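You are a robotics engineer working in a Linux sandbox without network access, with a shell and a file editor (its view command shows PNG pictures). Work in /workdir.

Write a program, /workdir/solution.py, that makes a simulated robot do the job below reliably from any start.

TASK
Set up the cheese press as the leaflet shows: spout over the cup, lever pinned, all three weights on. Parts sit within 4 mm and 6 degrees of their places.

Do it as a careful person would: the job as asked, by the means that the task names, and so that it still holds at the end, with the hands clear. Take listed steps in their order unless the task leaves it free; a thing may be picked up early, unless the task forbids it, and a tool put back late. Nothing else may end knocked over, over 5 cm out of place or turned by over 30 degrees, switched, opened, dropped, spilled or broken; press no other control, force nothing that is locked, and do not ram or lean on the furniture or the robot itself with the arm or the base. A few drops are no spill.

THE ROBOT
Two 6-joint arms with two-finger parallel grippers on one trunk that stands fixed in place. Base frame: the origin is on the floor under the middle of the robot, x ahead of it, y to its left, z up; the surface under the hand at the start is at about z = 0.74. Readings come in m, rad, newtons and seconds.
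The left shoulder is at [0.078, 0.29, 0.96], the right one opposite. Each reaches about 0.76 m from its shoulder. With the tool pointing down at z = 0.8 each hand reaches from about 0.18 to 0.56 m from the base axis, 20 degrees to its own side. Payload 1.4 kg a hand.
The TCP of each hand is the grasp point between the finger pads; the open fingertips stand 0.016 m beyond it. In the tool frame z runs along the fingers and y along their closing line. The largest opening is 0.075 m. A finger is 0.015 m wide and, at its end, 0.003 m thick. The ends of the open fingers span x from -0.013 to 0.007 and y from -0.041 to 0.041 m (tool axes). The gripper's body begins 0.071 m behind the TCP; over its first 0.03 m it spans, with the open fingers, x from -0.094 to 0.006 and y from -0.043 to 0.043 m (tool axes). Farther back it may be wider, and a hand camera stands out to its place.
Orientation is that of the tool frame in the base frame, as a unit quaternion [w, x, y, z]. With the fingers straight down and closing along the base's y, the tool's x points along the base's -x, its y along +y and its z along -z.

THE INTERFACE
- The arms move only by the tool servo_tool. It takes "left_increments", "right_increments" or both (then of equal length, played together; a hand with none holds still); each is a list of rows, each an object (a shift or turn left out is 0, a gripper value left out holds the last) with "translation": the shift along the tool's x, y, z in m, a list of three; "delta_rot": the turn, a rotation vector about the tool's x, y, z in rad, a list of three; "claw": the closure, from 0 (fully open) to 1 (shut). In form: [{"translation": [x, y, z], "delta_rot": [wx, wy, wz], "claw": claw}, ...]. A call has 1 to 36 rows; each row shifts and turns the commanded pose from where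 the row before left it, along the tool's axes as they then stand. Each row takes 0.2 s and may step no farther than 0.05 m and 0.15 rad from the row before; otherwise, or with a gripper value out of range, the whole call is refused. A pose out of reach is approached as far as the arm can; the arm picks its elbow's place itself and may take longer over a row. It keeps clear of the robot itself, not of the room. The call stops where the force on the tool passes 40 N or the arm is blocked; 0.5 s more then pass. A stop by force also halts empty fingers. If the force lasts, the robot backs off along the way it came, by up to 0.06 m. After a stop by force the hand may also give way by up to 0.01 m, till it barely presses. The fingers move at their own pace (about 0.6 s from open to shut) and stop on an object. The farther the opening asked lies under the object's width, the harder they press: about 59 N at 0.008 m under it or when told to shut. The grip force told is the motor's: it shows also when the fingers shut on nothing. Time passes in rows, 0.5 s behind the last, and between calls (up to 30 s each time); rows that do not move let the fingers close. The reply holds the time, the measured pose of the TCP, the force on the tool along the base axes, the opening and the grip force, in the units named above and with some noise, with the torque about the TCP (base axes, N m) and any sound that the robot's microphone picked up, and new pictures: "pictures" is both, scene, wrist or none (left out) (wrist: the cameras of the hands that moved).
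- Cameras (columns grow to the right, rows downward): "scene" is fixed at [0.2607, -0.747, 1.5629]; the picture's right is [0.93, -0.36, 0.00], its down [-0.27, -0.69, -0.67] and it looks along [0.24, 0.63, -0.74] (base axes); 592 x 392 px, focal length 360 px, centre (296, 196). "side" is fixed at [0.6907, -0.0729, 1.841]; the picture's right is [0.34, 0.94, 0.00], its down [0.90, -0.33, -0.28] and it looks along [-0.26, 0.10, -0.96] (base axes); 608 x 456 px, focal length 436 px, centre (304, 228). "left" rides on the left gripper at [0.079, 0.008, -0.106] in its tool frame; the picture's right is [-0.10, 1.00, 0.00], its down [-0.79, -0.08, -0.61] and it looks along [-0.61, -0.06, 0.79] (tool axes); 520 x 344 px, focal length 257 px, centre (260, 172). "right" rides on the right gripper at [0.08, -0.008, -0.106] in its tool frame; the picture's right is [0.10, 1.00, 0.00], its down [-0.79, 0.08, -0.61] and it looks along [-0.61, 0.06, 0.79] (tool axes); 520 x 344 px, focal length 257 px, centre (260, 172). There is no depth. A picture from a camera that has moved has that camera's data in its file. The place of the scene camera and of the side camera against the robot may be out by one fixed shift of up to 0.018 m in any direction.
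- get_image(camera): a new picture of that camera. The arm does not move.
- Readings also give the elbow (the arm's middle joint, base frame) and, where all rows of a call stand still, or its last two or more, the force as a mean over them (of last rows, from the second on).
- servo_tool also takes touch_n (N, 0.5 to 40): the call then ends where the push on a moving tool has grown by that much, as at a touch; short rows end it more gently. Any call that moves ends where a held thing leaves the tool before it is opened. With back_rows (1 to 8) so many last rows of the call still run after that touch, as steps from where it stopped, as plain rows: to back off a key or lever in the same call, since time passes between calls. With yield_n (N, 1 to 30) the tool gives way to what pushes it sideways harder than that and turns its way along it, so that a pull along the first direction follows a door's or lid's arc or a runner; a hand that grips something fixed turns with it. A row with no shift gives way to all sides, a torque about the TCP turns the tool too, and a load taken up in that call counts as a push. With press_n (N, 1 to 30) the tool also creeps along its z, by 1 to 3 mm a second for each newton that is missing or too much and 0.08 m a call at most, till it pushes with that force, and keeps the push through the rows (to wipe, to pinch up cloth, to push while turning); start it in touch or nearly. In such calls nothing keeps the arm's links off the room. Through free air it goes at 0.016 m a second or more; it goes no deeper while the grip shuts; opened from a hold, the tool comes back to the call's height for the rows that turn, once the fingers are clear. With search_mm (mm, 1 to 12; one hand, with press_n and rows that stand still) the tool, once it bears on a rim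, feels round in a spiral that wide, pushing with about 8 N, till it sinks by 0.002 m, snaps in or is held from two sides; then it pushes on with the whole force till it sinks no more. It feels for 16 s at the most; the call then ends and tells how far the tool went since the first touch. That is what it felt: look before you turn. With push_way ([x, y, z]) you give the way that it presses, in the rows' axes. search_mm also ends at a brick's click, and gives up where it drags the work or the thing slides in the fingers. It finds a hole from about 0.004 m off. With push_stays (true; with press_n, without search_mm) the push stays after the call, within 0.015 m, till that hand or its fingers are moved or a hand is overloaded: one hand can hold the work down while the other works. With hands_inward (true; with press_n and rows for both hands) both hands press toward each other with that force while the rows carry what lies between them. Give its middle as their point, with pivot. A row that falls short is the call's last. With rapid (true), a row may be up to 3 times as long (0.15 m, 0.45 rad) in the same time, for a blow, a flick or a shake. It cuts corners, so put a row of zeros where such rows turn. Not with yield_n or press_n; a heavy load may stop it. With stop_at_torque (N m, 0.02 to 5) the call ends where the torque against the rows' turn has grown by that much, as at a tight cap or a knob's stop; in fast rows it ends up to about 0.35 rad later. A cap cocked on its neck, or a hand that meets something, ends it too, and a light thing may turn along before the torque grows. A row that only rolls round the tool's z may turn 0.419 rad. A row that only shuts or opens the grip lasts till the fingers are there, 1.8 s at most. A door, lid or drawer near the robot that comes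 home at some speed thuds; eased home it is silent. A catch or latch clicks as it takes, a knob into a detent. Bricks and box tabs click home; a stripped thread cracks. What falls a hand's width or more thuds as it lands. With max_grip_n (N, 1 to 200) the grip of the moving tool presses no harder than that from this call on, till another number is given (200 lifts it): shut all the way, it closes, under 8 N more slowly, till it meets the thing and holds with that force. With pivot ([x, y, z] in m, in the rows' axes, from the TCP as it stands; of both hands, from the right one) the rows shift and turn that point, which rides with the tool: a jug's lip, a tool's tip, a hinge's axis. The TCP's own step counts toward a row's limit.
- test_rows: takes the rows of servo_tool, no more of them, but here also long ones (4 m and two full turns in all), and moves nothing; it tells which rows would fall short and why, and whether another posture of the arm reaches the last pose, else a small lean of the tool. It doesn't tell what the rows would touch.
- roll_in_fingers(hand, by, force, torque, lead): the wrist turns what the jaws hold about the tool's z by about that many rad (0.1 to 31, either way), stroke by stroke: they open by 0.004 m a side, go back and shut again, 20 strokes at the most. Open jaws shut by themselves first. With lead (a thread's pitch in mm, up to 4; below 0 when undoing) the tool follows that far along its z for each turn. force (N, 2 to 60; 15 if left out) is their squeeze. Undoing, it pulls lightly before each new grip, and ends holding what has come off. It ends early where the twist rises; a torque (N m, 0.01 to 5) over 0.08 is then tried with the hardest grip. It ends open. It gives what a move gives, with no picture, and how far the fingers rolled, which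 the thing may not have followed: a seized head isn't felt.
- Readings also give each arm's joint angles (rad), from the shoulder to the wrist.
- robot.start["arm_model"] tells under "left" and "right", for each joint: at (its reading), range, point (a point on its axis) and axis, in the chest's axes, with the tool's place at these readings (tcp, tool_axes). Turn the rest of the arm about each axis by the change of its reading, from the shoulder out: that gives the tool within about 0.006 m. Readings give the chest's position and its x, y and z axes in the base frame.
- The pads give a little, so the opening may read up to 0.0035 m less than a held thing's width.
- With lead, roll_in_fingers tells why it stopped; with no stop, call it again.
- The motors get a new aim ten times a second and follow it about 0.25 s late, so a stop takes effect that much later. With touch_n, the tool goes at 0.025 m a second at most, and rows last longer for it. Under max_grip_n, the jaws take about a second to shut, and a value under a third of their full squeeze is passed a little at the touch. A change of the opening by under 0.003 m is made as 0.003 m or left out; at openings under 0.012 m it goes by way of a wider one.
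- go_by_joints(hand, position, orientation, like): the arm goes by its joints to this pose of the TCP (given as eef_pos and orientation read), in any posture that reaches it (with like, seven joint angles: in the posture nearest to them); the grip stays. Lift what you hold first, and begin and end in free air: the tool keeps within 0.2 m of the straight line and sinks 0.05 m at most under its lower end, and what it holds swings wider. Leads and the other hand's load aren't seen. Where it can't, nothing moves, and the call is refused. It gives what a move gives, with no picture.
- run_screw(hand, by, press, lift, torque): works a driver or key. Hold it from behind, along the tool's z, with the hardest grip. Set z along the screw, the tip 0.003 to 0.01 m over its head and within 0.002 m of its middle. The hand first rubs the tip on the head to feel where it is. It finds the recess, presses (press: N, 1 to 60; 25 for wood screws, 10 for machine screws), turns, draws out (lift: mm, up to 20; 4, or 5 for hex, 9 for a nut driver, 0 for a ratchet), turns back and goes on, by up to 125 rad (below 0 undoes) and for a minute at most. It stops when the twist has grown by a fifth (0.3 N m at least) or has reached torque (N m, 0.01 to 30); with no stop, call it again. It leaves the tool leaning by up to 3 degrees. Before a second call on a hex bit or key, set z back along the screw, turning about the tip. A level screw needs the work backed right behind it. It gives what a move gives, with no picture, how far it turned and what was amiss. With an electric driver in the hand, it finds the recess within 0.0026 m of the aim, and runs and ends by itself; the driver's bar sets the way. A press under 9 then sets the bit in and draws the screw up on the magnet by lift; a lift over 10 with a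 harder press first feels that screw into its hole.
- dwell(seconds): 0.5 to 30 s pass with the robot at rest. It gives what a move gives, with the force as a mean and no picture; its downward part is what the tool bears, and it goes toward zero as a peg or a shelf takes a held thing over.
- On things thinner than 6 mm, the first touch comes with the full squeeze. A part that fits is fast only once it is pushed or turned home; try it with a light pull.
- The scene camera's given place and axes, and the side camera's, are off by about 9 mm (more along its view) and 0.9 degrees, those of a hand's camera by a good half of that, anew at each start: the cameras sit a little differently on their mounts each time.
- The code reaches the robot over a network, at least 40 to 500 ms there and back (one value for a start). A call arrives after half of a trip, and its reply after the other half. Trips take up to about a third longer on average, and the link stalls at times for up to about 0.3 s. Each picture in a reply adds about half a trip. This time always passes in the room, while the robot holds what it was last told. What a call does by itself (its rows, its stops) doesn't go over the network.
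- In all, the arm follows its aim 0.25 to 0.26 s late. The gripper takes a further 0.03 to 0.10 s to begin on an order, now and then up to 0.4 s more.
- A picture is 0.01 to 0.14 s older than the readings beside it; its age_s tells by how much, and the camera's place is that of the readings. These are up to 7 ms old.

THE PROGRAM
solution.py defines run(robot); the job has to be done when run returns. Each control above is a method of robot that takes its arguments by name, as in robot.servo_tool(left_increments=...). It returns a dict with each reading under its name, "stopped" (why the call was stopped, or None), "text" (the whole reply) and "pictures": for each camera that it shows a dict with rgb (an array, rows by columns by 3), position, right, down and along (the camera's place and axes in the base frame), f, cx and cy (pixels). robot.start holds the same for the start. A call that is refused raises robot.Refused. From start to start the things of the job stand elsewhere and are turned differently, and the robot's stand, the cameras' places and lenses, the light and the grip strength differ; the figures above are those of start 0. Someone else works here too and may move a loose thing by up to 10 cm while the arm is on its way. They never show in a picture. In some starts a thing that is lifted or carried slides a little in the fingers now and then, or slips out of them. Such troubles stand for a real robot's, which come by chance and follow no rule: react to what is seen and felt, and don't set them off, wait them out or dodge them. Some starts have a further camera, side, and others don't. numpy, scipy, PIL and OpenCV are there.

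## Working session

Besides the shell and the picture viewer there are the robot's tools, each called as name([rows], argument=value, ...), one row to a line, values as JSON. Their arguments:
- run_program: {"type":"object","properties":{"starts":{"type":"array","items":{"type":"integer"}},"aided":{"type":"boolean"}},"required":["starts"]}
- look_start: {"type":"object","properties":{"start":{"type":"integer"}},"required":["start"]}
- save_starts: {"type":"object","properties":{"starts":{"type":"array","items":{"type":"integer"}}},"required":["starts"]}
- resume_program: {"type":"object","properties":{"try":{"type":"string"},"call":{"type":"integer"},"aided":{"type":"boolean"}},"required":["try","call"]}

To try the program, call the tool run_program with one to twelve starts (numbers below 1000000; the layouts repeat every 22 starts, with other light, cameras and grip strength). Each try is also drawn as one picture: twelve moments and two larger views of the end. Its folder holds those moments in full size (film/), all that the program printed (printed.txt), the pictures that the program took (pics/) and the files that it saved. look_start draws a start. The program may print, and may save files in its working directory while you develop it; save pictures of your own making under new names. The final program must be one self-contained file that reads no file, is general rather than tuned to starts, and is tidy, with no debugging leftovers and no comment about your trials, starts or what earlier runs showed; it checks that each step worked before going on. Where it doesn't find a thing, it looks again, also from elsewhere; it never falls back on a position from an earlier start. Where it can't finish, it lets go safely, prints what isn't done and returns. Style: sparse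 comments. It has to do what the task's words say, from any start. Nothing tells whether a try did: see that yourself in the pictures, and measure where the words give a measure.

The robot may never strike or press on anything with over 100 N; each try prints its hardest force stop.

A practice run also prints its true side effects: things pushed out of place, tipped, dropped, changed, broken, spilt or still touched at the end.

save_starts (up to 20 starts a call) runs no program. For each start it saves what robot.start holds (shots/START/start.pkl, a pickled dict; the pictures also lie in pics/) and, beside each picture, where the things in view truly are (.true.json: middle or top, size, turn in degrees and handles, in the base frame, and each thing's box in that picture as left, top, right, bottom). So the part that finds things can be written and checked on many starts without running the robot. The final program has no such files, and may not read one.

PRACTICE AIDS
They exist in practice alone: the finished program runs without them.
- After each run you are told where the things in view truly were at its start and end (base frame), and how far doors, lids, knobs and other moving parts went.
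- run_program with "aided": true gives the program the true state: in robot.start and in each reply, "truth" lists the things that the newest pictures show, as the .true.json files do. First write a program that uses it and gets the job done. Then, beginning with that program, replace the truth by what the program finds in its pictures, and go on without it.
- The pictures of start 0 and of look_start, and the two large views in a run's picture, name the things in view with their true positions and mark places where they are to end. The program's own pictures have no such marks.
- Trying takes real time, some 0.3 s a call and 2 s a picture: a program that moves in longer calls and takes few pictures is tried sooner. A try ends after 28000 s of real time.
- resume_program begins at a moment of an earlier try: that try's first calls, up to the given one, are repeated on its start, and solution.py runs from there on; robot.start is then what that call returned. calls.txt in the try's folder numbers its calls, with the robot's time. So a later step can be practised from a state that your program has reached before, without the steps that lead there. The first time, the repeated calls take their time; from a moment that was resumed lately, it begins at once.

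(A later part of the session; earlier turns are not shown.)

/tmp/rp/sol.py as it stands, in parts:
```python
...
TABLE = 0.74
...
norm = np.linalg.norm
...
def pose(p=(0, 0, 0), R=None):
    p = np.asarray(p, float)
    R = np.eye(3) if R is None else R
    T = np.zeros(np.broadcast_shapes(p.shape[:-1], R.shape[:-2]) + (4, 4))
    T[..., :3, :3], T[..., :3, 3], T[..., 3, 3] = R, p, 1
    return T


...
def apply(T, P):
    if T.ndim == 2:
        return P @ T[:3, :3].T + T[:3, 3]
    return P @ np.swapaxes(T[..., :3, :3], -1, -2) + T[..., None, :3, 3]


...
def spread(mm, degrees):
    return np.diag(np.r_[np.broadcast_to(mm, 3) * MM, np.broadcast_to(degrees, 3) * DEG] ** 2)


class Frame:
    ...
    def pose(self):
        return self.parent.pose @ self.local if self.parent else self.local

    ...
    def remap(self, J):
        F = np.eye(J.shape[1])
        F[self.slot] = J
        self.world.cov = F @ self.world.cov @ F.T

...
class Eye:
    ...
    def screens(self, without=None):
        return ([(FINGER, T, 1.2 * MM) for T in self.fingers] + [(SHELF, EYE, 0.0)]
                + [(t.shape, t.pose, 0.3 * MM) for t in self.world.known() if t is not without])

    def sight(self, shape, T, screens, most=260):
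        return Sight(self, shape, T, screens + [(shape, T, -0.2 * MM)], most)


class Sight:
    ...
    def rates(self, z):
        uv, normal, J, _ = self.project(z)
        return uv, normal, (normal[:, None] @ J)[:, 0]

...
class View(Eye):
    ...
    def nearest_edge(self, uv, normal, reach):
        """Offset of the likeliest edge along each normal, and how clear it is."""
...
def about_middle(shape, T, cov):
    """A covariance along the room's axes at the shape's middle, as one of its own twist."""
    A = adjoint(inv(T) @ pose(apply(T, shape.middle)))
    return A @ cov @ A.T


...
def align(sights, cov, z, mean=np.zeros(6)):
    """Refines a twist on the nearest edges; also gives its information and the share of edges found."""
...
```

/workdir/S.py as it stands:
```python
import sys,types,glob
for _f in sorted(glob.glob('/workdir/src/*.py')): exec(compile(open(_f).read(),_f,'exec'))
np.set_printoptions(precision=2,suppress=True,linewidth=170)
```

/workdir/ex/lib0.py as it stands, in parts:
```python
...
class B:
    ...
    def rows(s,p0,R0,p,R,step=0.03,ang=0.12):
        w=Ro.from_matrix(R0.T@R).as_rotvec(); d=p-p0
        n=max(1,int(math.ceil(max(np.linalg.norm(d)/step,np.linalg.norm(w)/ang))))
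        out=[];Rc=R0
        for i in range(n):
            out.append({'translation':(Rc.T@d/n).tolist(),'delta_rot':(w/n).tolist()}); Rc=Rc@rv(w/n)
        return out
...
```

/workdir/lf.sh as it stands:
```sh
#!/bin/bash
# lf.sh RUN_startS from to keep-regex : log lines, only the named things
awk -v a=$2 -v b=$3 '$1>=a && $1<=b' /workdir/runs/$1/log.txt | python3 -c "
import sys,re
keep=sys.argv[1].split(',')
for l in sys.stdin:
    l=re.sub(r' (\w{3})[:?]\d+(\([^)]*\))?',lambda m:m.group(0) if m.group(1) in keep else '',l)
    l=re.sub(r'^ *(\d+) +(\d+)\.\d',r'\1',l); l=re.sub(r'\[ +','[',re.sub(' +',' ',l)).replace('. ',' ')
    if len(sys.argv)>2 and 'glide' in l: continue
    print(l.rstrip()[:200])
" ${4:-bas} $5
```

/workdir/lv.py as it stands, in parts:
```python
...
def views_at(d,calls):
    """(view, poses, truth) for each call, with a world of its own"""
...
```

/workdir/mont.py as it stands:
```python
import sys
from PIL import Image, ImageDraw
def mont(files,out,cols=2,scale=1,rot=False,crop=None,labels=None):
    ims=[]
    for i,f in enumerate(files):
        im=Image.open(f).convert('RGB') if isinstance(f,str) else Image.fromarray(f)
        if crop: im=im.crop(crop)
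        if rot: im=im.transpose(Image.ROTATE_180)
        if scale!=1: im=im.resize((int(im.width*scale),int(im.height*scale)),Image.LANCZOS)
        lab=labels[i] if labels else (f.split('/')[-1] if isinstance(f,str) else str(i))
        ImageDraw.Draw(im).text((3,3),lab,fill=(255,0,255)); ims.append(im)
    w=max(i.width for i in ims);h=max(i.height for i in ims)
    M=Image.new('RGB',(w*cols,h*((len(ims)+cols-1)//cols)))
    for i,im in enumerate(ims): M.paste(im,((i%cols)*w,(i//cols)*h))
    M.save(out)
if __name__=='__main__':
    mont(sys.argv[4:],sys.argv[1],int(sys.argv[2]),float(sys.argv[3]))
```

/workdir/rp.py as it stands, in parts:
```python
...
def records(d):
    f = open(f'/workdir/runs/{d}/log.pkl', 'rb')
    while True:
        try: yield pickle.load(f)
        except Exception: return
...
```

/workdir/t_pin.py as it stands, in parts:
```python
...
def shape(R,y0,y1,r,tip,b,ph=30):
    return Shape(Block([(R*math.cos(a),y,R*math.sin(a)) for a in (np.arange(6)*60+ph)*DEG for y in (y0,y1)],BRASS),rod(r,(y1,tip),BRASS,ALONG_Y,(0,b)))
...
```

```bash
cd /workdir; ./lf.sh 016_start111 450 603 pin,lev,bas | grep -v "shove F" | cut -c1-150 | sed 's/np.float64//'
```

```text
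450 grip left 51.3 -> 51.2 mm 0 N
451 glide l off [1.3 0.5 -6.4 8.2 7.9 2.6] lead [-0.2 0.9 1.9] F [0.9 -1.6 -1.6]
452 look l bas:93(-1.8 -0.9 0.5) lev:93(1.1 -1.0 -0.7)
453 look r bas:80(-1.8 -0.9 1.0) lev:94
453 misfit lever 4.0 mm 3.1 deg
453 DONE lever
453 STEP pin
453 plan pin: fit cost 3.5 left (0.503 0.422 0.758) pitch 45
454 travel right (0.290 -0.435 1.030) pitch 10
454 TAKE pin left
455 travel left (0.507 0.422 0.818) pitch 45
456 look l pin:84(-3.0 -0.0 -0.5)
457 glide l off [1.1 0.6 -0 4.4 -1.8 -3.1] lead [-2.4 -0.5 -2.9] F [0.7 -0.8 -0.1]
458 look l pin:76(-3.0 -0.0 -0.5)
459 glide l off [-1 0.3 0.7 0.6 2.3 0 ] lead [-1.6 -0.9 -3.4] F [1.1 -0.3 1.2]
460 grip left 0.0 -> 19.6 mm 52 N
461 glide l off [-5.6 -1.5 -8.2 -7.7 19.7 -2.1] lead [1.2 -0.2 0.7] F [-0.3 -1.4 -1 ]
462 look l bas?0(-1.8 -0.9 1.0) pin:92(-2.3 0.5 -0.2)
462 plan pin: fit cost 1.3 left (0.496 0.421 0.795) pitch 44
462 FIT pin left
463 travel left (0.453 0.208 0.938) pitch 45
464 look l bas:75(-1.7 -0.8 0.8) lev:75 pin:82(-1.1 -0.9 -0.3)
464 TAKE lever right
464 TROUBLE pin: row 19 steps farther than a row can; nothing moved
464 plan pin: fit cost 0.6 left (0.453 0.207 0.938) pitch 45
464 FIT pin left
465 travel left (0.454 0.207 0.937) pitch 46
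466 look l bas:76(-1.8 -0.9 0.7) lev:70 pin:83(-0.9 -1.2 -0.2)
466 TAKE lever right
467 travel right (0.577 -0.082 0.952) pitch 63
468 look r bas:81(-1.7 -0.9 0.6) lev:79
469 glide r off [-0.9 0.7 -8.1 3.1 19.7 0.5] lead [1.5 -1.4 3.3] F [2.1 -0.1 -0.8]
470 glide r off [-0.5 0.8 0.7 3.2 4 -0.4] lead [1.9 -1.9 3 ] F [2.5 -0.3 0.3]
471 look r bas:89(-1.8 -0.9 0.7) lev:82
472 glide r off [-1.2 -0.9 0.3 2.3 5.8 4.2] lead [2.7 -1.2 2.9] F [2.6 0.5 1.2]
473 glide r off [0 -0.2 1 -1.9 -7 -1.5] lead [2.7 -1.1 2.2] F [-7.6 0.1 -0.7]
474 grip right 0.0 -> 13.4 mm 52 N
475 look l bas:75(-1.7 -0.8 0.7) lev:88(4.7 -0.0 -0.3) pin:82(0.0 -1.3 0.8)
476 look r bas:88(-1.8 -0.8 0.7) lev:73(-0.1 -0.3 -5.1) pin?0(-0.0 -1.3 0.8)
477 glide r off [1.6 -0.5 2.4 -0.6 -3.7 -1.9] lead [1.6 -0.7 0.6] F [-10 0.3 -1 ]
478 glide r off [1.6 -0.1 2 0.3 -6.3 -0.9] lead [0.5 -0.7 -0.9] F [1.7 -0.1 0.3]
479 glide r off [1 0.3 -2.3 0.3 -4.3 -0.4] lead [-0.2 -0.9 0.7] F [2.9 -0.1 -0.5]
480 look l bas:74(-1.7 -0.7 0.7) lev:76(2.9 0.1 0.3) pin:81(0.1 -1.4 0.7)
481 look r bas:89(-1.7 -0.7 0.7) lev:86(-0.1 -0.6 -3.7) pin?0(0.0 -1.4 0.7)
482 glide r off [1 -0.3 -0.6 0.3 -0.1 -1.9] lead [-0.9 -0.7 1.1] F [0.3 0.8 -1.5]
483 glide r off [0.9 -0.2 0 1.1 -5 -1.7] lead [-1.6 -0.5 1.1] F [6.6 0.5 -0.4]
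484 glide r off [0 -0.2 -0.5 0.5 2.2 -3.7] lead [-1.7 -0.3 1.4] F [3.6 -0.1 0.2]
485 glide l off [-1 -1.3 -3.7 1.1 4.9 -4.2] lead [1.5 -0.6 2.4] F [-5.1 1.5 -1.8]
486 glide l off [0.3 -0.6 -0.5 -0.5 2.1 -2 ] lead [1.3 -0.1 2.7] F [-0.3 0.6 -1.3]
487 look l bas:75(-1.8 -0.7 0.7) lev:77(4.0 -0.2 -0.6) pin:85(-0.8 -1.2 0.2)
488 look r bas:90(-1.8 -0.7 0.7) lev:86(0.3 -0.8 -4.4) pin?0(-0.9 -1.2 0.2)
489 glide l off [-0.6 -1 2.2 -0.4 -3.7 -1.4] lead [1.7 0.6 1.1] F [-1.6 0.3 -2.1]
490 glide l off [-0.5 -0.3 0.2 1.8 0.8 -1 ] lead [2.1 0.8 1 ] F [-0.5 0.3 -0.8]
491 glide l off [-1.1 0.6 -1.6 3.4 4 -1.5] lead [2.7 0.5 1.8] F [-1.3 0.6 -1.3]
492 glide l off [-0.8 0.1 -0.9 1.7 -0.7 -0.2] lead [3.1 0.5 2.2] F [-1.6 -0.2 -1 ]
493 glide l off [-4.9 0.2 -1.1 -0 16 -1.4] lead [5.5 0.5 2.7] F [-3.9 0.2 -0.3]
495 press ((2.0), False) gap 29.8 off [0.1 0.6 -1 0.1 14.8 -1.5] F [-0.2 0.6 0.7]
497 press ((2.0), True) gap 29.6 off [0 1.2 -1 0.5 12.2 1.2] F [-1.3 0.3 0.1]
499 press ((3.0), True) gap 29.8 off [0.1 0.3 -1.5 0.7 15.5 2.1] F [-1.3 0.4 -0.7]
501 press ((4.0), True) gap 29.5 off [0.1 0.5 -1.7 -0.9 14.9 2.3] F [1.6 -0.2 0.2]
501 slide False gap 29.5 off [0.1 0.5 -1.7 -0.9 14.9 2.3] F [1.6 -0.2 0.2]
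502 glide l off [-0.1 -0.1 -0 1.1 0.3 -1.7] lead [1.3 -0.1 2.7] F [-0.4 0.2 -0.4]
503 look l bas:72(-1.8 -0.6 0.6) lev:80(4.6 0.3 -2.0) pin:80(-0.1 -0.6 0.4)
504 look r bas:88(-1.9 -0.5 0.6) lev:88(-0.6 -0.9 -4.9) pin?0(-0.3 -0.6 0.4)
505 glide l off [-7.1 -0.4 -0.4 4.8 25.7 3.6] lead [4.8 -0.2 2.9] F [-4.3 0.7 0.4]
507 press ((2.0), False) gap 29.7 off [0.1 0.2 -1.4 4.3 9.7 -0.6] F [1.5 -0.3 0.4]
509 press ((2.0), True) gap 29.6 off [0.1 -0 -1.1 2.3 11.5 -1.1] F [-2.2 1.1 -1.7]
511 press ((3.0), True) gap 29.5 off [0.1 0.7 -0.7 0.8 10.8 0 ] F [-2.2 0.2 -3.2]
513 press ((4.0), True) gap 29.8 off [0.1 0.2 0 3 9.1 1.5] F [-0.2 -0.9 -0.7]
513 slide False gap 29.8 off [0.1 0.2 0 3 9.1 1.5] F [-0.2 -0.9 -0.7]
513 enter False gap 29.8 off [0.1 0.2 0 3 9.1 1.5] F [-0.2 -0.9 -0.7] [1.6s]
513 WITHDRAW pin gap 29.8
514 glide l off [-0.4 0.1 0.2 1.9 8 -0.6] lead [1.5 -0.2 2.7] F [1.9 0.2 -1.3]
515 glide l off [0.4 -0.1 -0.3 2.1 8.3 -2.3] lead [1.3 -0.2 2.8] F [3.8 -0.6 0.2]
516 glide l off [0.6 -0.6 -0.2 -0.5 -2.7 2.1] lead [0.9 0.1 3 ] F [0.8 1 -0.8]
516 slide True gap 49.4 off [0 -0.6 -0.2 -0.5 -2.7 2.1] F [0.8 1 -0.8]
517 glide l off [0.7 0.1 -0.5 1.3 -3.1 0.2] lead [0.7 0 3.1] F [-1.7 0.5 -2.2]
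518 look l bas:75(-1.9 -0.5 0.5) lev:86(3.2 -0.2 -1.0) pin:85(-0.6 -0.5 -0.1)
519 look r bas:89(-2.0 -0.5 0.5) lev:87(-0.3 -1.0 -4.5) pin?0(-0.7 -0.5 -0.1)
520 glide r off [1.5 -0.9 -0.2 -9.7 11.9 -1.8] lead [-2.8 0.3 1.6] F [4.4 0 -1.3]
521 glide r off [0.6 -1 -0.4 -4.6 -1 -4.5] lead [-3.3 1 1.9] F [9.2 0.2 0.1]
522 glide r off [0.1 -1 -1 -5.9 -0.8 -5.5] lead [-3.4 1.6 2.5] F [11.7 0.5 -0.1]
523 look l bas:75(-2.0 -0.4 0.5) lev:86(3.8 -1.4 -1.3) pin:82(-0.7 -0.5 -0.1)
524 look r bas:87(-2.0 -0.4 0.6) lev:84(0.0 -0.7 -4.8) pin?0(-0.8 -0.5 -0.1)
525 glide r off [0.4 -1.3 -3.7 -0.8 8.6 -6 ] lead [-3.8 2.5 5.2] F [3.9 0.2 -0.7]
526 glide r off [0.8 -1.3 0.8 -6 -5.6 -2.6] lead [-4.4 3.4 4.6] F [-0.5 -0.1 -2 ]
527 glide r off [0.5 -0.9 2.3 -4.3 2.6 -1.7] lead [-4.7 3.8 3.1] F [-9.4 -0.6 -1.4]
528 glide l off [-2.5 -1.8 2 1.8 -8.9 1.2] lead [2.3 0.6 1.6] F [-1.2 0.3 0 ]
529 glide l off [-0.1 0.3 0.6 -0.6 -1.7 1.3] lead [2.4 0.4 1.1] F [-2.2 0.1 -1.3]
530 look l bas:75(-2.0 -0.3 0.5) lev:85(2.7 -0.7 -0.8) pin:81(-0.7 -1.0 0.2)
531 look r bas:84(-2.1 -0.4 0.5) lev:90(0.6 -0.7 -3.9) pin?0(-0.8 -1.0 0.1)
532 glide l off [-0.7 0.1 0.8 -2.6 -4 3.7] lead [2.9 0.3 0.6] F [-0.3 0.2 -0.1]
533 glide l off [0.5 -0 0.2 -0.4 -0.3 -2.7] lead [2.6 0.3 0.4] F [-0.4 0.1 -1.3]
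534 glide l off [-0.1 -0.4 -1.4 1.7 2.6 -2.7] lead [2.6 0.5 1.1] F [-2.2 1 -1.1]
535 glide l off [0.3 -0.1 -0.4 0.7 2.9 -3.5] lead [2.5 0.6 1.2] F [-1.6 -0.5 -0.8]
536 glide l off [-6.9 -0.3 -0.3 5.6 27.6 -4.9] lead [5.9 0.8 1.4] F [-4.4 -0.2 1 ]
538 press ((2.0), False) gap 29.2 off [0.1 -0.1 -1 -0.6 11.5 -2 ] F [-0.9 -0.7 -0.1]
540 press ((2.0), True) gap 29.2 off [0.2 -0 -1.7 -0.7 13.8 -3.9] F [-4.4 1.9 -2.2]
542 press ((3.0), True) gap 29.1 off [0.1 0.6 -1.5 4.3 15 -1.9] F [-0.9 -0.5 1.3]
544 press ((4.0), True) gap 29.1 off [0.1 0.9 -1.9 4.1 13.8 -0.4] F [-1 0.4 0.2]
544 slide False gap 29.1 off [0.1 0.9 -1.9 4.1 13.8 -0.4] F [-1 0.4 0.2]
545 glide l off [-0.2 -0.1 -0 -1.2 1.5 -1.6] lead [2.4 0.4 1.1] F [-2.1 0 -0.2]
546 look l bas:77(-2.0 -0.3 0.4) lev:82(3.8 1.7 -1.1) pin:88(-0.4 -1.0 -0.0)
547 look r bas:89(-2.1 -0.1 0.4) lev:86(-0.2 -0.0 -4.4) pin?0(-0.6 -0.8 -0.0)
548 glide l off [-7.1 -0.2 -1.2 2.9 18.6 -2.9] lead [5.9 0.3 1.8] F [-4.7 1.1 1.5]
550 press ((2.0), False) gap 29.5 off [0.1 0.3 -1.4 0.8 11.5 -3.7] F [-1.2 0.2 -0.2]
552 press ((2.0), True) gap 29.3 off [0.2 -0.2 -1.3 -7.2 11.5 -8.6] F [-0.7 0.4 -1.1]
554 press ((3.0), True) gap 28.9 off [0.1 0.4 -0.5 -2.7 14.1 -7.4] F [-2.4 0.7 -1.5]
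556 press ((4.0), True) gap 28.6 off [0.1 0.6 -1.6 0.2 13.2 -7.5] F [-1.2 0.1 -0.2]
556 slide False gap 28.6 off [0.1 0.6 -1.6 0.2 13.2 -7.5] F [-1.2 0.1 -0.2]
556 enter False gap 28.6 off [0.1 0.6 -1.6 0.2 13.2 -7.5] F [-1.2 0.1 -0.2] [1.6s]
556 WITHDRAW pin gap 28.6
557 glide l off [1.6 0.4 -2.1 0.9 6.6 -8.1] lead [1.6 0.4 2.2] F [1.2 -0.6 0.5]
558 glide l off [1.1 0.4 -0.6 1.8 5.1 -6.1] lead [1.1 0.1 2.6] F [1.6 -0.2 -0.7]
559 glide l off [0.8 -0.2 0.2 -5.3 -2.2 1.6] lead [0.7 0.3 2.5] F [1.1 0.6 -0.2]
559 slide True gap 47.2 off [0 -0.3 0.2 -5.3 -2.2 1.6] F [1.1 0.6 -0.2]
560 glide l off [-0.5 -0.3 -0.1 -4.2 -0.4 0.1] lead [0.8 0.3 2.6] F [-0.1 0.2 -1 ]
561 look l bas:75(-2.1 -0.2 0.4) lev:83(1.7 0.7 -0.6) pin:82(-0.4 -1.1 -0.2)
562 look r bas:89(-2.2 -0.1 0.4) lev:88(-0.8 -0.7 -4.0) pin?0(-0.6 -1.0 -0.2)
563 glide r off [1.3 -0.3 -0.1 11.5 0.7 -2.6] lead [-5.6 3.8 3.2] F [5.5 -0.5 -0.7]
564 glide r off [0.9 -0.5 1.4 2.1 -1.4 -1.7] lead [-6.2 4.2 2.2] F [0 0.8 -1.6]
565 glide r off [1.1 -0.2 1.2 2.7 -4.2 -1.7] lead [-7 4.2 1.3] F [3.7 0.5 0.4]
566 look l bas:76(-2.2 -0.1 0.4) lev:78(3.1 0.4 -1.4) pin:87(-0.6 -1.0 -0.2)
567 look r bas:86(-2.2 -0.1 0.4) lev:89(-0.9 -0.3 -3.7) pin?0(-0.6 -1.0 -0.2)
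568 glide r off [0.7 -0.5 1.5 1.7 -3.9 -3 ] lead [-7.6 4.6 0.2] F [2.8 -0.1 -0.3]
569 glide r off [0.5 -0.4 0.4 1.7 -4.6 -3.7] lead [-8 4.9 -0 ] F [4.3 0 0.2]
570 glide r off [0.4 -0.2 0.8 2.5 -8.2 -3.3] lead [-8.4 5 -0.7] F [10.3 0.1 0 ]
571 glide l off [-1.4 -2.7 2.6 0.2 -10.1 -1 ] lead [1.7 1.4 0.6] F [-0.9 -0.3 -1 ]
572 glide l off [-0.1 -0.1 1 -3.7 -2.3 -0 ] lead [1.7 1.5 -0.1] F [-4.1 0.8 -1.1]
573 look l bas:78(-2.2 -0.1 0.4) lev:80(3.8 0.7 -1.3) pin:84(-0.9 -0.8 -0.5)
574 look r bas:87(-2.1 0.0 0.4) lev:89(-1.6 -0.8 -4.4) pin?0(-0.8 -0.7 -0.5)
575 glide l off [0.3 0.1 -0.6 -1.5 -2.2 2.6] lead [1.5 1.4 0.3] F [-0.6 -1.1 -0.2]
576 glide l off [0 0.1 -0.7 -0.5 5.4 5.2] lead [1.5 1.3 0.6] F [-0.7 0.6 -0.9]
577 glide l off [-1.3 0.6 -0.3 -0.8 9.7 4.1] lead [2.2 1 0.8] F [-0.7 0.3 -0.1]
578 glide l off [-6.3 0.5 -1.1 5 20.4 -4.5] lead [5.3 0.8 1.4] F [-4 -0.1 -0.7]
580 press ((2.0), False) gap 29.1 off [0.1 1 -1.4 5.8 14.6 -5.2] F [-2 0.3 0.1]
582 press ((2.0), True) gap 29.1 off [0.1 0.6 -0.4 3.5 9.7 -9.9] F [-1.5 -0.1 -1.1]
584 press ((3.0), True) gap 28.7 off [0.1 0.7 -1.6 7.4 11.5 -3.5] F [0.1 -1.1 0.7]
586 press ((4.0), True) gap 28.3 off [0.1 1.1 -1.8 10.2 14.1 -5.7] F [-1 -0.5 0.4]
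586 slide False gap 28.3 off [0.1 1.1 -1.8 10.2 14.1 -5.7] F [-1 -0.5 0.4]
587 glide l off [-0.3 0.2 0.1 -0 5.9 4 ] lead [1.7 1.5 -0.1] F [-2.1 0.2 -1.2]
588 look l bas:75(-2.0 0.2 0.3) lev:79(-2.3 0.3 0.7) pin:75(-0.4 -0.7 0.1)
589 look r bas:89(-2.2 0.3 0.3) lev:87(-0.8 -0.6 0.1) pin?0(-0.5 -0.6 0.1)
590 glide l off [-7.1 -1.1 -0.8 9 22.6 -7.2] lead [5.3 1.7 0.4] F [-4 -0.2 1 ]
592 press ((2.0), False) gap 30.0 off [0.2 -0.3 -1.2 2 12.8 -3.6] F [-1.8 -1 -1.9]
594 press ((2.0), True) gap 18.5 off [0.1 -0.8 -1 -2 3.6 -0.1] F [-1.1 0.5 -0.2]
594 slide True gap 18.5 off [0.1 -0.8 -1 -2 3.6 -0.1] F [-1.1 0.5 -0.2]
595 glide r off [-0.4 -0.1 1 -8.2 2.5 -1.1] lead [-8.4 5 -0.7] F [0.2 -1.1 0.5]
596 grip right 46.0 -> 45.4 mm 0 N
596 WITHDRAW pin gap 18.5
597 glide l off [4.5 0 -1 -3.9 -1.8 0.3] lead [-0.4 1.9 0.4] F [1.5 -0.4 -0.3]
598 glide l off [0.6 -0.1 -0.8 -2.7 0.3 -0.4] lead [-0.7 2.1 0.8] F [2.2 -0.8 -0.8]
599 glide l off [1.3 0.3 -1.2 -4.2 4 -1.6] lead [-1.3 2 1.4] F [1.3 0.7 -0.9]
600 glide l off [-0.3 2.3 -1.2 2.5 6.7 2.4] lead [-1.2 0.9 2.1] F [0.6 0.8 -1.3]
601 glide l off [0.5 0.4 -0.2 5.7 4.1 -0.4] lead [-1.5 0.6 2.3] F [0.9 0.2 -0.3]
601 slide True gap 49.5 off [0 0.4 -0.2 5.7 4.1 -0.4] F [0.9 0.2 -0.3]
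602 glide l off [-0.3 -0.3 0.2 6.8 4 -1 ] lead [-1.3 0.7 2.3] F [0.9 0.8 -0.8]
602 TROUBLE pin: out of reach
602 plan pin: fit cost 0.6 left (0.452 0.208 0.937) pitch 44
603 travel right (0.290 -0.432 1.032) pitch 9
603 FIT pin left
```

```bash
cd /workdir; export OMP_NUM_THREADS=1 OPENBLAS_NUM_THREADS=1; cat > /tmp/t3.py <<'E'
import sys; sys.path.insert(0,'/workdir')
from lv import *
import collections
res=collections.defaultdict(list)
for d in ['016_start111','016_start130','016_start118','016_start119','016_start116']:
    calls=[r[0] for r in records(d) if r[1]=='look'][10:130:2]
    for v,w,tr in views_at(d,calls):
        for n,t in w.things.items():
            if not t.known or n in('rack','leaflet'): continue
            if n!='base' and abs(t.pose[2,3]-TABLE-t.shape.upright[2,3])>1e-3: continue
            s=v.sight(t.shape,t.pose,v.screens(t),400)
            if s.weight.sum()<150: continue
            cov=about_middle(t.shape,t.pose,spread((1,1,.01),(.01,.01,.5)))
            z,_,_,share=align([s],cov,np.zeros(6))
            if share<.6: continue
            uv,normal,A=s.rates(z); off,clear=v.nearest_edge(uv,normal,2)
            def at(k):
                X=(uv+(off+k)[:,None]*normal).astype(np.float32); return cv2.remap(v.image,X[:,:1],X[:,1:],cv2.INTER_LINEAR)[:,0].mean(1)
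            pol=np.log((at(-2)+5)/(at(2)+5)); ok=(clear>.7)&(abs(off)<1.3)&s.rim
            mmpx=norm(apply(t.pose,s.rows[:,0])-v.pose[:3,3],axis=1)/v.f*1e3
            res[d[-3:],t.kind]+=list(np.c_[off,pol,mmpx][ok])
for k in sorted(res,key=lambda k:k[::-1]):
    R=np.array(res[k])
    if len(R)<300: continue
    c=np.linalg.lstsq(np.c_[np.ones(len(R)),R[:,1]],R[:,0],rcond=None)[0]
    near=R[:,2]<np.median(R[:,2])
    print(k,len(R),'mean %.2f px  const %.2f pol %.2f | near (%.2f mm/px) %.2f far (%.2f) %.2f'%(R[:,0].mean(),*c,R[near,2].mean(),R[near,0].mean(),R[~near,2].mean(),R[~near,0].mean()))
E
python /tmp/t3.py
```

```text
('111', 'bar') 2326 mean -0.12 px  const -0.05 pol -0.09 | near (1.36 mm/px) -0.14 far (2.46) -0.11
('116', 'bar') 3296 mean -0.03 px  const -0.31 pol 0.36 | near (1.40 mm/px) -0.01 far (2.07) -0.04
('118', 'bar') 887 mean -0.12 px  const -0.22 pol 0.13 | near (1.14 mm/px) -0.12 far (1.95) -0.11
('119', 'bar') 373 mean 0.08 px  const -0.11 pol 0.24 | near (0.59 mm/px) -0.02 far (1.43) 0.18
('130', 'bar') 490 mean 0.01 px  const -0.08 pol 0.09 | near (0.83 mm/px) -0.07 far (1.39) 0.09
('111', 'base') 7587 mean -0.07 px  const -0.09 pol 0.04 | near (0.81 mm/px) -0.07 far (1.38) -0.07
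('116', 'base') 7176 mean 0.00 px  const -0.05 pol 0.09 | near (0.98 mm/px) -0.01 far (1.89) 0.01
('118', 'base') 7082 mean -0.01 px  const -0.02 pol 0.02 | near (0.87 mm/px) -0.02 far (1.65) -0.00
('119', 'base') 7016 mean -0.01 px  const -0.08 pol 0.10 | near (0.93 mm/px) -0.03 far (1.60) 0.01
('130', 'base') 6258 mean -0.04 px  const -0.06 pol 0.04 | near (0.91 mm/px) -0.05 far (1.64) -0.03
('111', 'follower') 581 mean 0.05 px  const 0.09 pol 0.12 | near (1.21 mm/px) 0.06 far (1.92) 0.05
('116', 'follower') 628 mean 0.03 px  const 0.03 pol -0.03 | near (0.88 mm/px) -0.06 far (1.50) 0.12
('111', 'lever') 917 mean -0.11 px  const -0.10 pol 0.04 | near (0.90 mm/px) -0.14 far (1.70) -0.08
('116', 'lever') 4427 mean -0.01 px  const -0.02 pol 0.07 | near (1.48 mm/px) -0.02 far (2.29) -0.00
('118', 'lever') 1382 mean -0.14 px  const -0.14 pol -0.08 | near (0.96 mm/px) -0.16 far (2.12) -0.12
('119', 'lever') 1096 mean -0.02 px  const -0.04 pol 0.06 | near (0.75 mm/px) -0.02 far (1.29) -0.02
('130', 'lever') 1266 mean -0.08 px  const -0.07 pol -0.02 | near (0.98 mm/px) -0.12 far (1.98) -0.04
('111', 'mold') 837 mean -0.04 px  const -0.02 pol -0.02 | near (0.89 mm/px) -0.04 far (1.22) -0.03
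('116', 'mold') 347 mean 0.01 px  const 0.06 pol -0.05 | near (0.75 mm/px) -0.06 far (1.71) 0.07
('118', 'mold') 328 mean 0.02 px  const -0.03 pol 0.04 | near (1.00 mm/px) -0.01 far (2.30) 0.04
('119', 'mold') 941 mean -0.02 px  const -0.22 pol 0.27 | near (1.36 mm/px) -0.01 far (2.04) -0.03
('130', 'mold') 728 mean -0.02 px  const 0.02 pol -0.05 | near (1.00 mm/px) 0.01 far (1.57) -0.06
('111', 'pan') 502 mean 0.01 px  const 0.03 pol -0.03 | near (0.66 mm/px) -0.06 far (0.90) 0.08
('116', 'pan') 710 mean -0.11 px  const -0.11 pol -0.01 | near (0.90 mm/px) 0.04 far (2.07) -0.27
('118', 'pan') 576 mean -0.16 px  const -0.15 pol 0.13 | near (0.84 mm/px) -0.15 far (1.34) -0.17
('130', 'pan') 422 mean -0.02 px  const 0.04 pol -0.11 | near (0.65 mm/px) -0.06 far (1.00) 0.01
('111', 'pin') 301 mean -0.10 px  const -0.09 pol 0.02 | near (0.82 mm/px) -0.05 far (1.00) -0.14
('116', 'pin') 610 mean -0.08 px  const -0.08 pol -0.04 | near (1.11 mm/px) -0.12 far (1.69) -0.05
('116', 'plunger') 1304 mean -0.09 px  const -0.04 pol 0.21 | near (1.33 mm/px) -0.09 far (1.94) -0.09
('118', 'plunger') 618 mean -0.06 px  const -0.02 pol 0.09 | near (1.39 mm/px) -0.03 far (1.72) -0.08
('130', 'plunger') 809 mean -0.08 px  const -0.06 pol 0.11 | near (1.20 mm/px) -0.07 far (1.81) -0.09
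('111', 'post') 774 mean -0.11 px  const -0.10 pol -0.04 | near (1.03 mm/px) -0.07 far (1.49) -0.14
('119', 'post') 723 mean 0.00 px  const -0.02 pol 0.09 | near (0.78 mm/px) -0.05 far (2.23) 0.05
('130', 'post') 747 mean -0.09 px  const -0.09 pol -0.01 | near (1.49 mm/px) -0.06 far (2.04) -0.13
('111', 'spindle') 309 mean -0.08 px  const -0.06 pol 0.04 | near (1.07 mm/px) -0.01 far (1.94) -0.15
('116', 'spindle') 332 mean -0.24 px  const -0.28 pol -0.20 | near (1.03 mm/px) -0.11 far (1.84) -0.37
('118', 'spindle') 378 mean -0.14 px  const -0.16 pol -0.09 | near (1.40 mm/px) -0.13 far (1.49) -0.15
('130', 'spindle') 386 mean -0.08 px  const -0.08 pol 0.00 | near (1.37 mm/px) -0.07 far (2.57) -0.10
('116', 'weight') 1337 mean -0.05 px  const -0.02 pol 0.05 | near (1.30 mm/px) -0.03 far (1.48) -0.07
('118', 'weight') 1248 mean -0.03 px  const -0.14 pol -0.11 | near (0.61 mm/px) -0.05 far (1.01) -0.00
('119', 'weight') 809 mean -0.08 px  const -0.07 pol 0.02 | near (0.87 mm/px) -0.06 far (1.28) -0.10
('130', 'weight') 322 mean -0.04 px  const -0.07 pol -0.02 | near (0.78 mm/px) -0.07 far (1.01) -0.02
```

```bash
cd /workdir; export OMP_NUM_THREADS=1 OPENBLAS_NUM_THREADS=1; python lv.py 016_start111 487,488 s=3.2 c=1 crop=60,40,500,300
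```

```text
(no output)
```

View /workdir/v/lv.png

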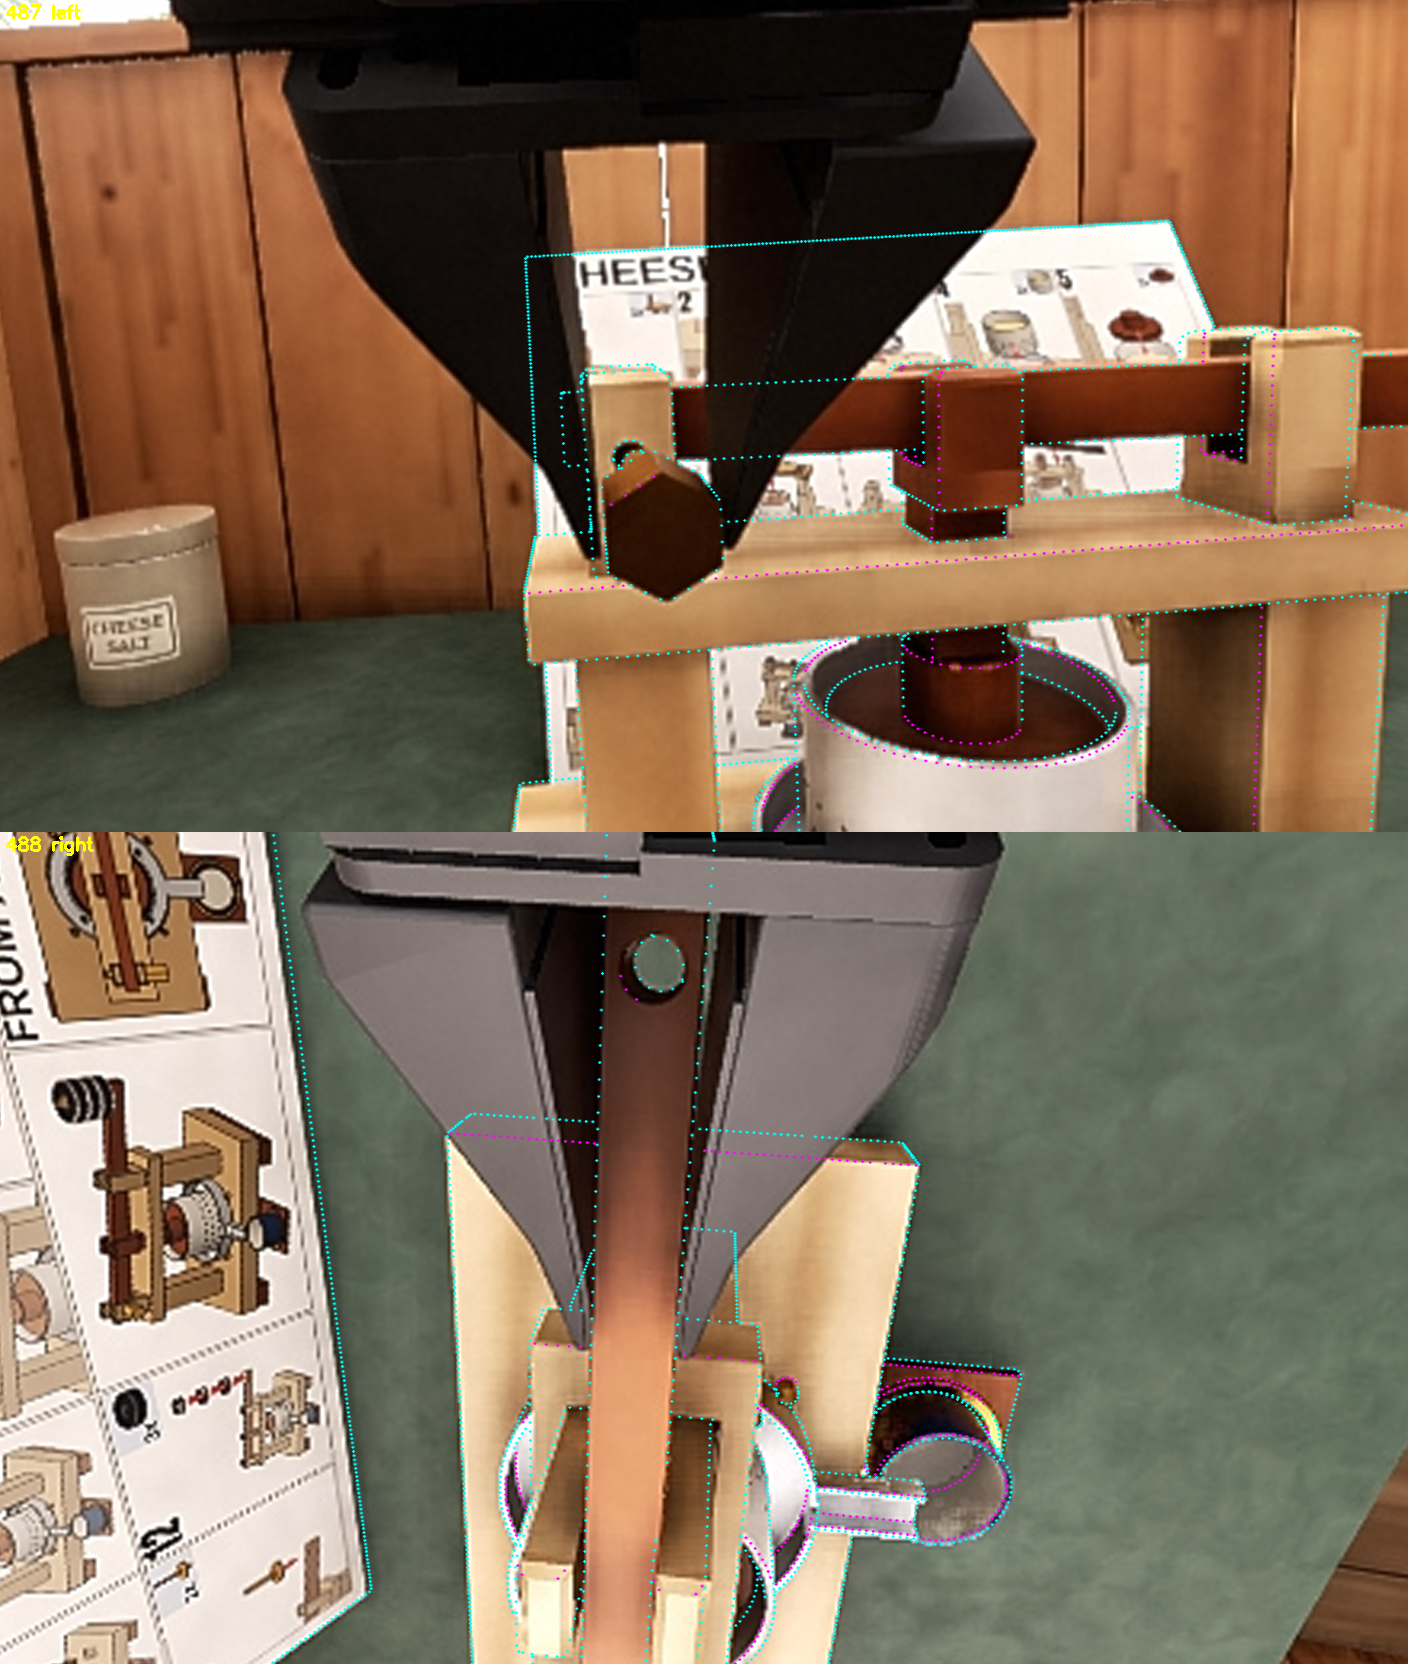

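```bash
cd /workdir; ./lf.sh 016_start111 290 402 plu,bar,bas noglide | grep -v "shove F" | cut -c1-150 | sed 's/np.float64//' | head -70; echo; ./lf.sh 016_start118 250 294 plu,bar noglide | grep -v "shove F" | cut -c1-150 | sed 's/np.float64//'
```

```text
291 grip left 0.0 -> 21.3 mm 52 N
293 look l bas?0(-2.0 -0.6 -1.1) plu:92(-2.1 -3.3 1.3)
293 plan plunger: fit cost 0.0 left (0.306 -0.298 0.830) pitch 59
293 FIT plunger left
294 travel left (0.559 0.124 0.984) pitch 58
295 look l bas:91(-1.9 -0.5 -1.1) bar:80(-1.5 -0.2 -0.8) plu:94(-0.6 -0.9 -0.9)
297 look l bas:91(-1.9 -0.5 -1.0) bar:75 plu:95(-0.4 -0.3 -0.7)
301 tip_in True gap 25.5 off [-4.2 3.2 -0.3 -50.9 -39 -1.9] F [0.6 -0.8 -0.1]
305 slide True gap 1.2 off [0.4 -0.2 -0 -2 -3 0.6] F [-0.8 -0.4 0.2]
307 press (1.5,) gap 0.8 off [0.8 0.2 -0 -1.5 -4.3 1.2] F [-1.4 -1.2 1.9]
309 look l bas:83(-1.9 -0.4 -1.1) bar:81(3.7 -6.1 -1.7) plu:75(0.3 -1.0 -0.3)
309 enter True gap 1.9 off [-3.3 5.4 -0.1 -4.8 -8 -20.7] F [-0.1 -1 1.5]
311 grip left 53.3 -> 53.2 mm 0 N
313 look l bas:90(-1.9 -0.5 -1.0) bar:85(0.7 -2.6 -2.2) plu:92(-2.4 -0.9 -1.2)
313 misfit plunger 3.8 mm 1.4 deg
313 TROUBLE plunger: it is not in its place
313 plan plunger: fit cost 0.1 left (0.562 0.125 0.923) pitch 59
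313 TAKE plunger left
314 travel left (0.562 0.125 0.977) pitch 59
315 look l bas:86(-1.9 -0.5 -1.0) bar:89(0.8 -2.5 -2.2) plu:92(-2.2 -0.9 -1.2)
318 look l bas:87(-1.9 -0.6 -1.0) bar:68(-0.3 -2.7 -1.7) plu:90(-2.0 -0.9 -1.4)
321 grip left 0.0 -> 21.3 mm 52 N
323 look l bas:91(-1.8 -0.6 -1.0) bar:86(0.6 -2.7 -1.8) plu:93(0.1 -0.4 -0.5)
323 plan plunger: fit cost 0.0 left (0.561 0.125 0.972) pitch 59
323 FIT plunger left
324 travel left (0.563 0.122 0.983) pitch 59
325 look l bas:94(-1.8 -0.6 -1.0) bar:79(0.5 -2.6 -1.8) plu:91(0.2 -0.8 0.0)
327 look l bas:89(-1.8 -0.5 -1.0) bar:78(0.4 -2.7 -1.9) plu:90(0.2 -0.6 -0.7)
333 tip_in True gap 27.0 off [-3.8 4.1 -0.1 -36.6 -40.3 2 ] F [1.5 -0.4 0 ]
337 slide True gap 1.8 off [0.3 0.2 -0 -0.4 -3.5 1.1] F [-1.2 -0.7 1.2]
339 press (1.5,) gap 1.9 off [0.3 0.1 -0 3.9 -6.6 2.9] F [0.1 0.1 1.4]
341 look l bas:87(-1.8 -0.6 -1.0) bar:85(3.1 3.0 -1.6) plu:75(0.3 -0.2 0.0)
341 enter True gap 2.2 off [-2.7 -4.4 -0.1 10.8 -8.4 10.7] F [-1.2 0.5 0.2]
343 grip left 53.3 -> 53.2 mm 0 N
345 look l bas:90(-1.8 -0.6 -1.0) bar:67(3.1 1.2 -1.3) plu:84(-1.5 -0.2 -1.2)
345 misfit plunger 4.8 mm 1.0 deg
345 TROUBLE plunger: it is not in its place
345 plan plunger: fit cost 0.1 left (0.563 0.125 0.923) pitch 60
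345 TAKE plunger left
346 travel left (0.562 0.124 0.978) pitch 60
347 look l bas:91(-1.8 -0.6 -0.9) bar:64(5.5 1.2 -1.0) plu:79
350 look l bas:91(-1.8 -0.6 -0.9) bar:84(-1.5 -0.0 -1.3) plu:90(-1.3 -0.1 -1.7)
355 grip left 0.0 -> 21.3 mm 52 N
357 look l bas:90(-1.8 -0.6 -0.9) bar:84(0.3 -1.2 -1.4) plu:89(-0.1 -1.1 -0.8)
357 plan plunger: fit cost 0.1 left (0.563 0.125 0.970) pitch 59
357 FIT plunger left
358 travel left (0.562 0.126 0.975) pitch 58
359 look l bas:92(-1.7 -0.6 -0.9) bar:89(0.3 -1.2 -1.4) plu:94(-0.4 -0.6 -0.8)
362 look l bas:89(-1.7 -0.6 -0.9) bar:81(0.2 -1.1 -1.3) plu:94(-0.4 -1.2 -0.2)
365 tip_in True gap 18.4 off [2.9 -3.9 -0.1 44.7 59.1 -3.5] F [1.8 -0.1 1.1]
367 slide True gap 1.5 off [0.3 -0.8 -0 2.5 -1.9 -2.5] F [-0.2 -0.6 -0.8]
369 press (1.5,) gap 1.2 off [0.9 -0.4 -0 -3.2 -9.7 -1.2] F [0.2 -1.2 0.3]
371 look l bas:84(-1.8 -0.6 -0.9) bar:79(4.0 -5.6 -1.5) plu:75(0.6 -0.9 -0.0)
371 enter True gap 2.0 off [-3.3 4.8 -0 -3.3 -7.3 -9.3] F [-2 0.7 -0.5]
373 grip left 53.3 -> 53.2 mm 0 N
375 look l bas:91(-1.8 -0.6 -0.9) bar:80(1.9 -5.2 -2.4) plu:94(-1.6 -0.9 -1.2)
375 misfit plunger 5.8 mm 1.8 deg
375 TROUBLE plunger: it is not in its place
375 plan plunger: fit cost 0.1 left (0.562 0.124 0.923) pitch 59
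375 TAKE plunger left
376 travel left (0.562 0.124 0.978) pitch 59
377 look l bas:92(-1.8 -0.6 -0.9) bar:94(1.9 -5.2 -2.5) plu:92(-1.5 -0.9 -1.2)
380 look l bas:87(-1.8 -0.6 -0.9) bar:76(1.7 -5.1 -2.3) plu:86(-1.2 -0.8 -1.4)
382 grip left 0.0 -> 21.3 mm 53 N
384 look l bas:92(-1.7 -0.6 -0.9) bar:73(1.6 -5.0 -2.3) plu:74(0.7 -0.5 1.2)
384 plan plunger: fit cost 0.0 left (0.562 0.123 0.970) pitch 59
384 FIT plunger left
385 travel left (0.569 0.117 0.993) pitch 48
386 look l bas:94(-1.7 -0.6 -0.9) bar:94(1.0 -4.9 -2.2) plu:92(-0.9 -0.8 -1.3)
388 look l bas:90(-1.8 -0.6 -0.9) bar:91(1.1 -5.0 -2.2) plu:91(-0.6 -0.3 -0.7)

254 tip_in True gap 23.2 off [6.4 -4.9 -0.2 50.7 56.1 0.1] F [2.2 2.8 2.5]
257 slide True gap 1.9 off [1.5 -1.2 -0 5.1 -3.4 0.8] F [-0.9 0.7 0.3]
259 press (1.5,) gap 1.8 off [1.4 -0.5 -0 -0.2 -3.2 -6.6] F [0.4 -1.6 -0.4]
261 look r bar:79(2.5 2.2 -1.2) plu:86(-0.5 -0.9 0.1)
261 enter True gap 2.8 off [-1.2 -3.3 -0 2.4 17.3 12 ] F [0.4 -0.4 0 ]
263 grip right 53.1 -> 53.1 mm 0 N
265 look r bar?3(2.5 2.2 -1.3) plu:91
265 misfit plunger 4.9 mm 1.0 deg
265 TROUBLE plunger: it is not in its place
265 plan plunger: fit cost 0.1 left (0.497 0.126 0.924) pitch 60
266 travel right (0.290 -0.439 1.029) pitch 9
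266 TAKE plunger left
267 travel left (0.497 0.128 0.981) pitch 60
268 look l bar:77(2.2 2.2 -1.5) plu:91(-0.7 -1.5 -0.5)
270 look l bar:82(2.6 1.7 -1.6) plu:85(-0.8 -1.5 -0.5)
272 grip left 0.0 -> 21.4 mm 52 N
274 look l bar:73(3.5 1.7 -1.6) plu:93(-0.3 -1.2 0.7)
274 plan plunger: fit cost 0.0 left (0.495 0.126 0.973) pitch 60
274 FIT plunger left
275 travel left (0.498 0.125 0.981) pitch 59
276 look l bar:79(3.3 1.6 -1.7) plu:86(-0.4 -1.0 0.7)
278 look l bar:84 plu:94(-0.3 -0.7 -0.2)
282 tip_in True gap 27.4 off [-2.2 3.5 -0.2 -53.9 -39.5 -1.5] F [0.9 0.2 0.3]
286 slide True gap 1.0 off [1 -0.5 -0 -0.6 -7 -2.3] F [-2.5 0.7 -0.4]
288 press (1.5,) gap 1.2 off [1.3 0.6 -0 2.2 -8.1 4.4] F [-0.1 0.1 1.7]
290 look l bar:84 plu:90(0.8 -1.4 0.5)
290 enter True gap 1.3 off [0.8 -0.3 -0.1 2.6 -43 0.3] F [-0.2 -0.1 0.1]
292 grip left 53.4 -> 53.4 mm 0 N
294 look l bar:89 plu:83(0.6 -1.6 -1.0)
294 misfit plunger 1.4 mm 1.4 deg
294 DONE plunger
294 STEP lever
294 plan lever: fit cost 2.3 right (0.388 -0.312 0.758) pitch 45
```

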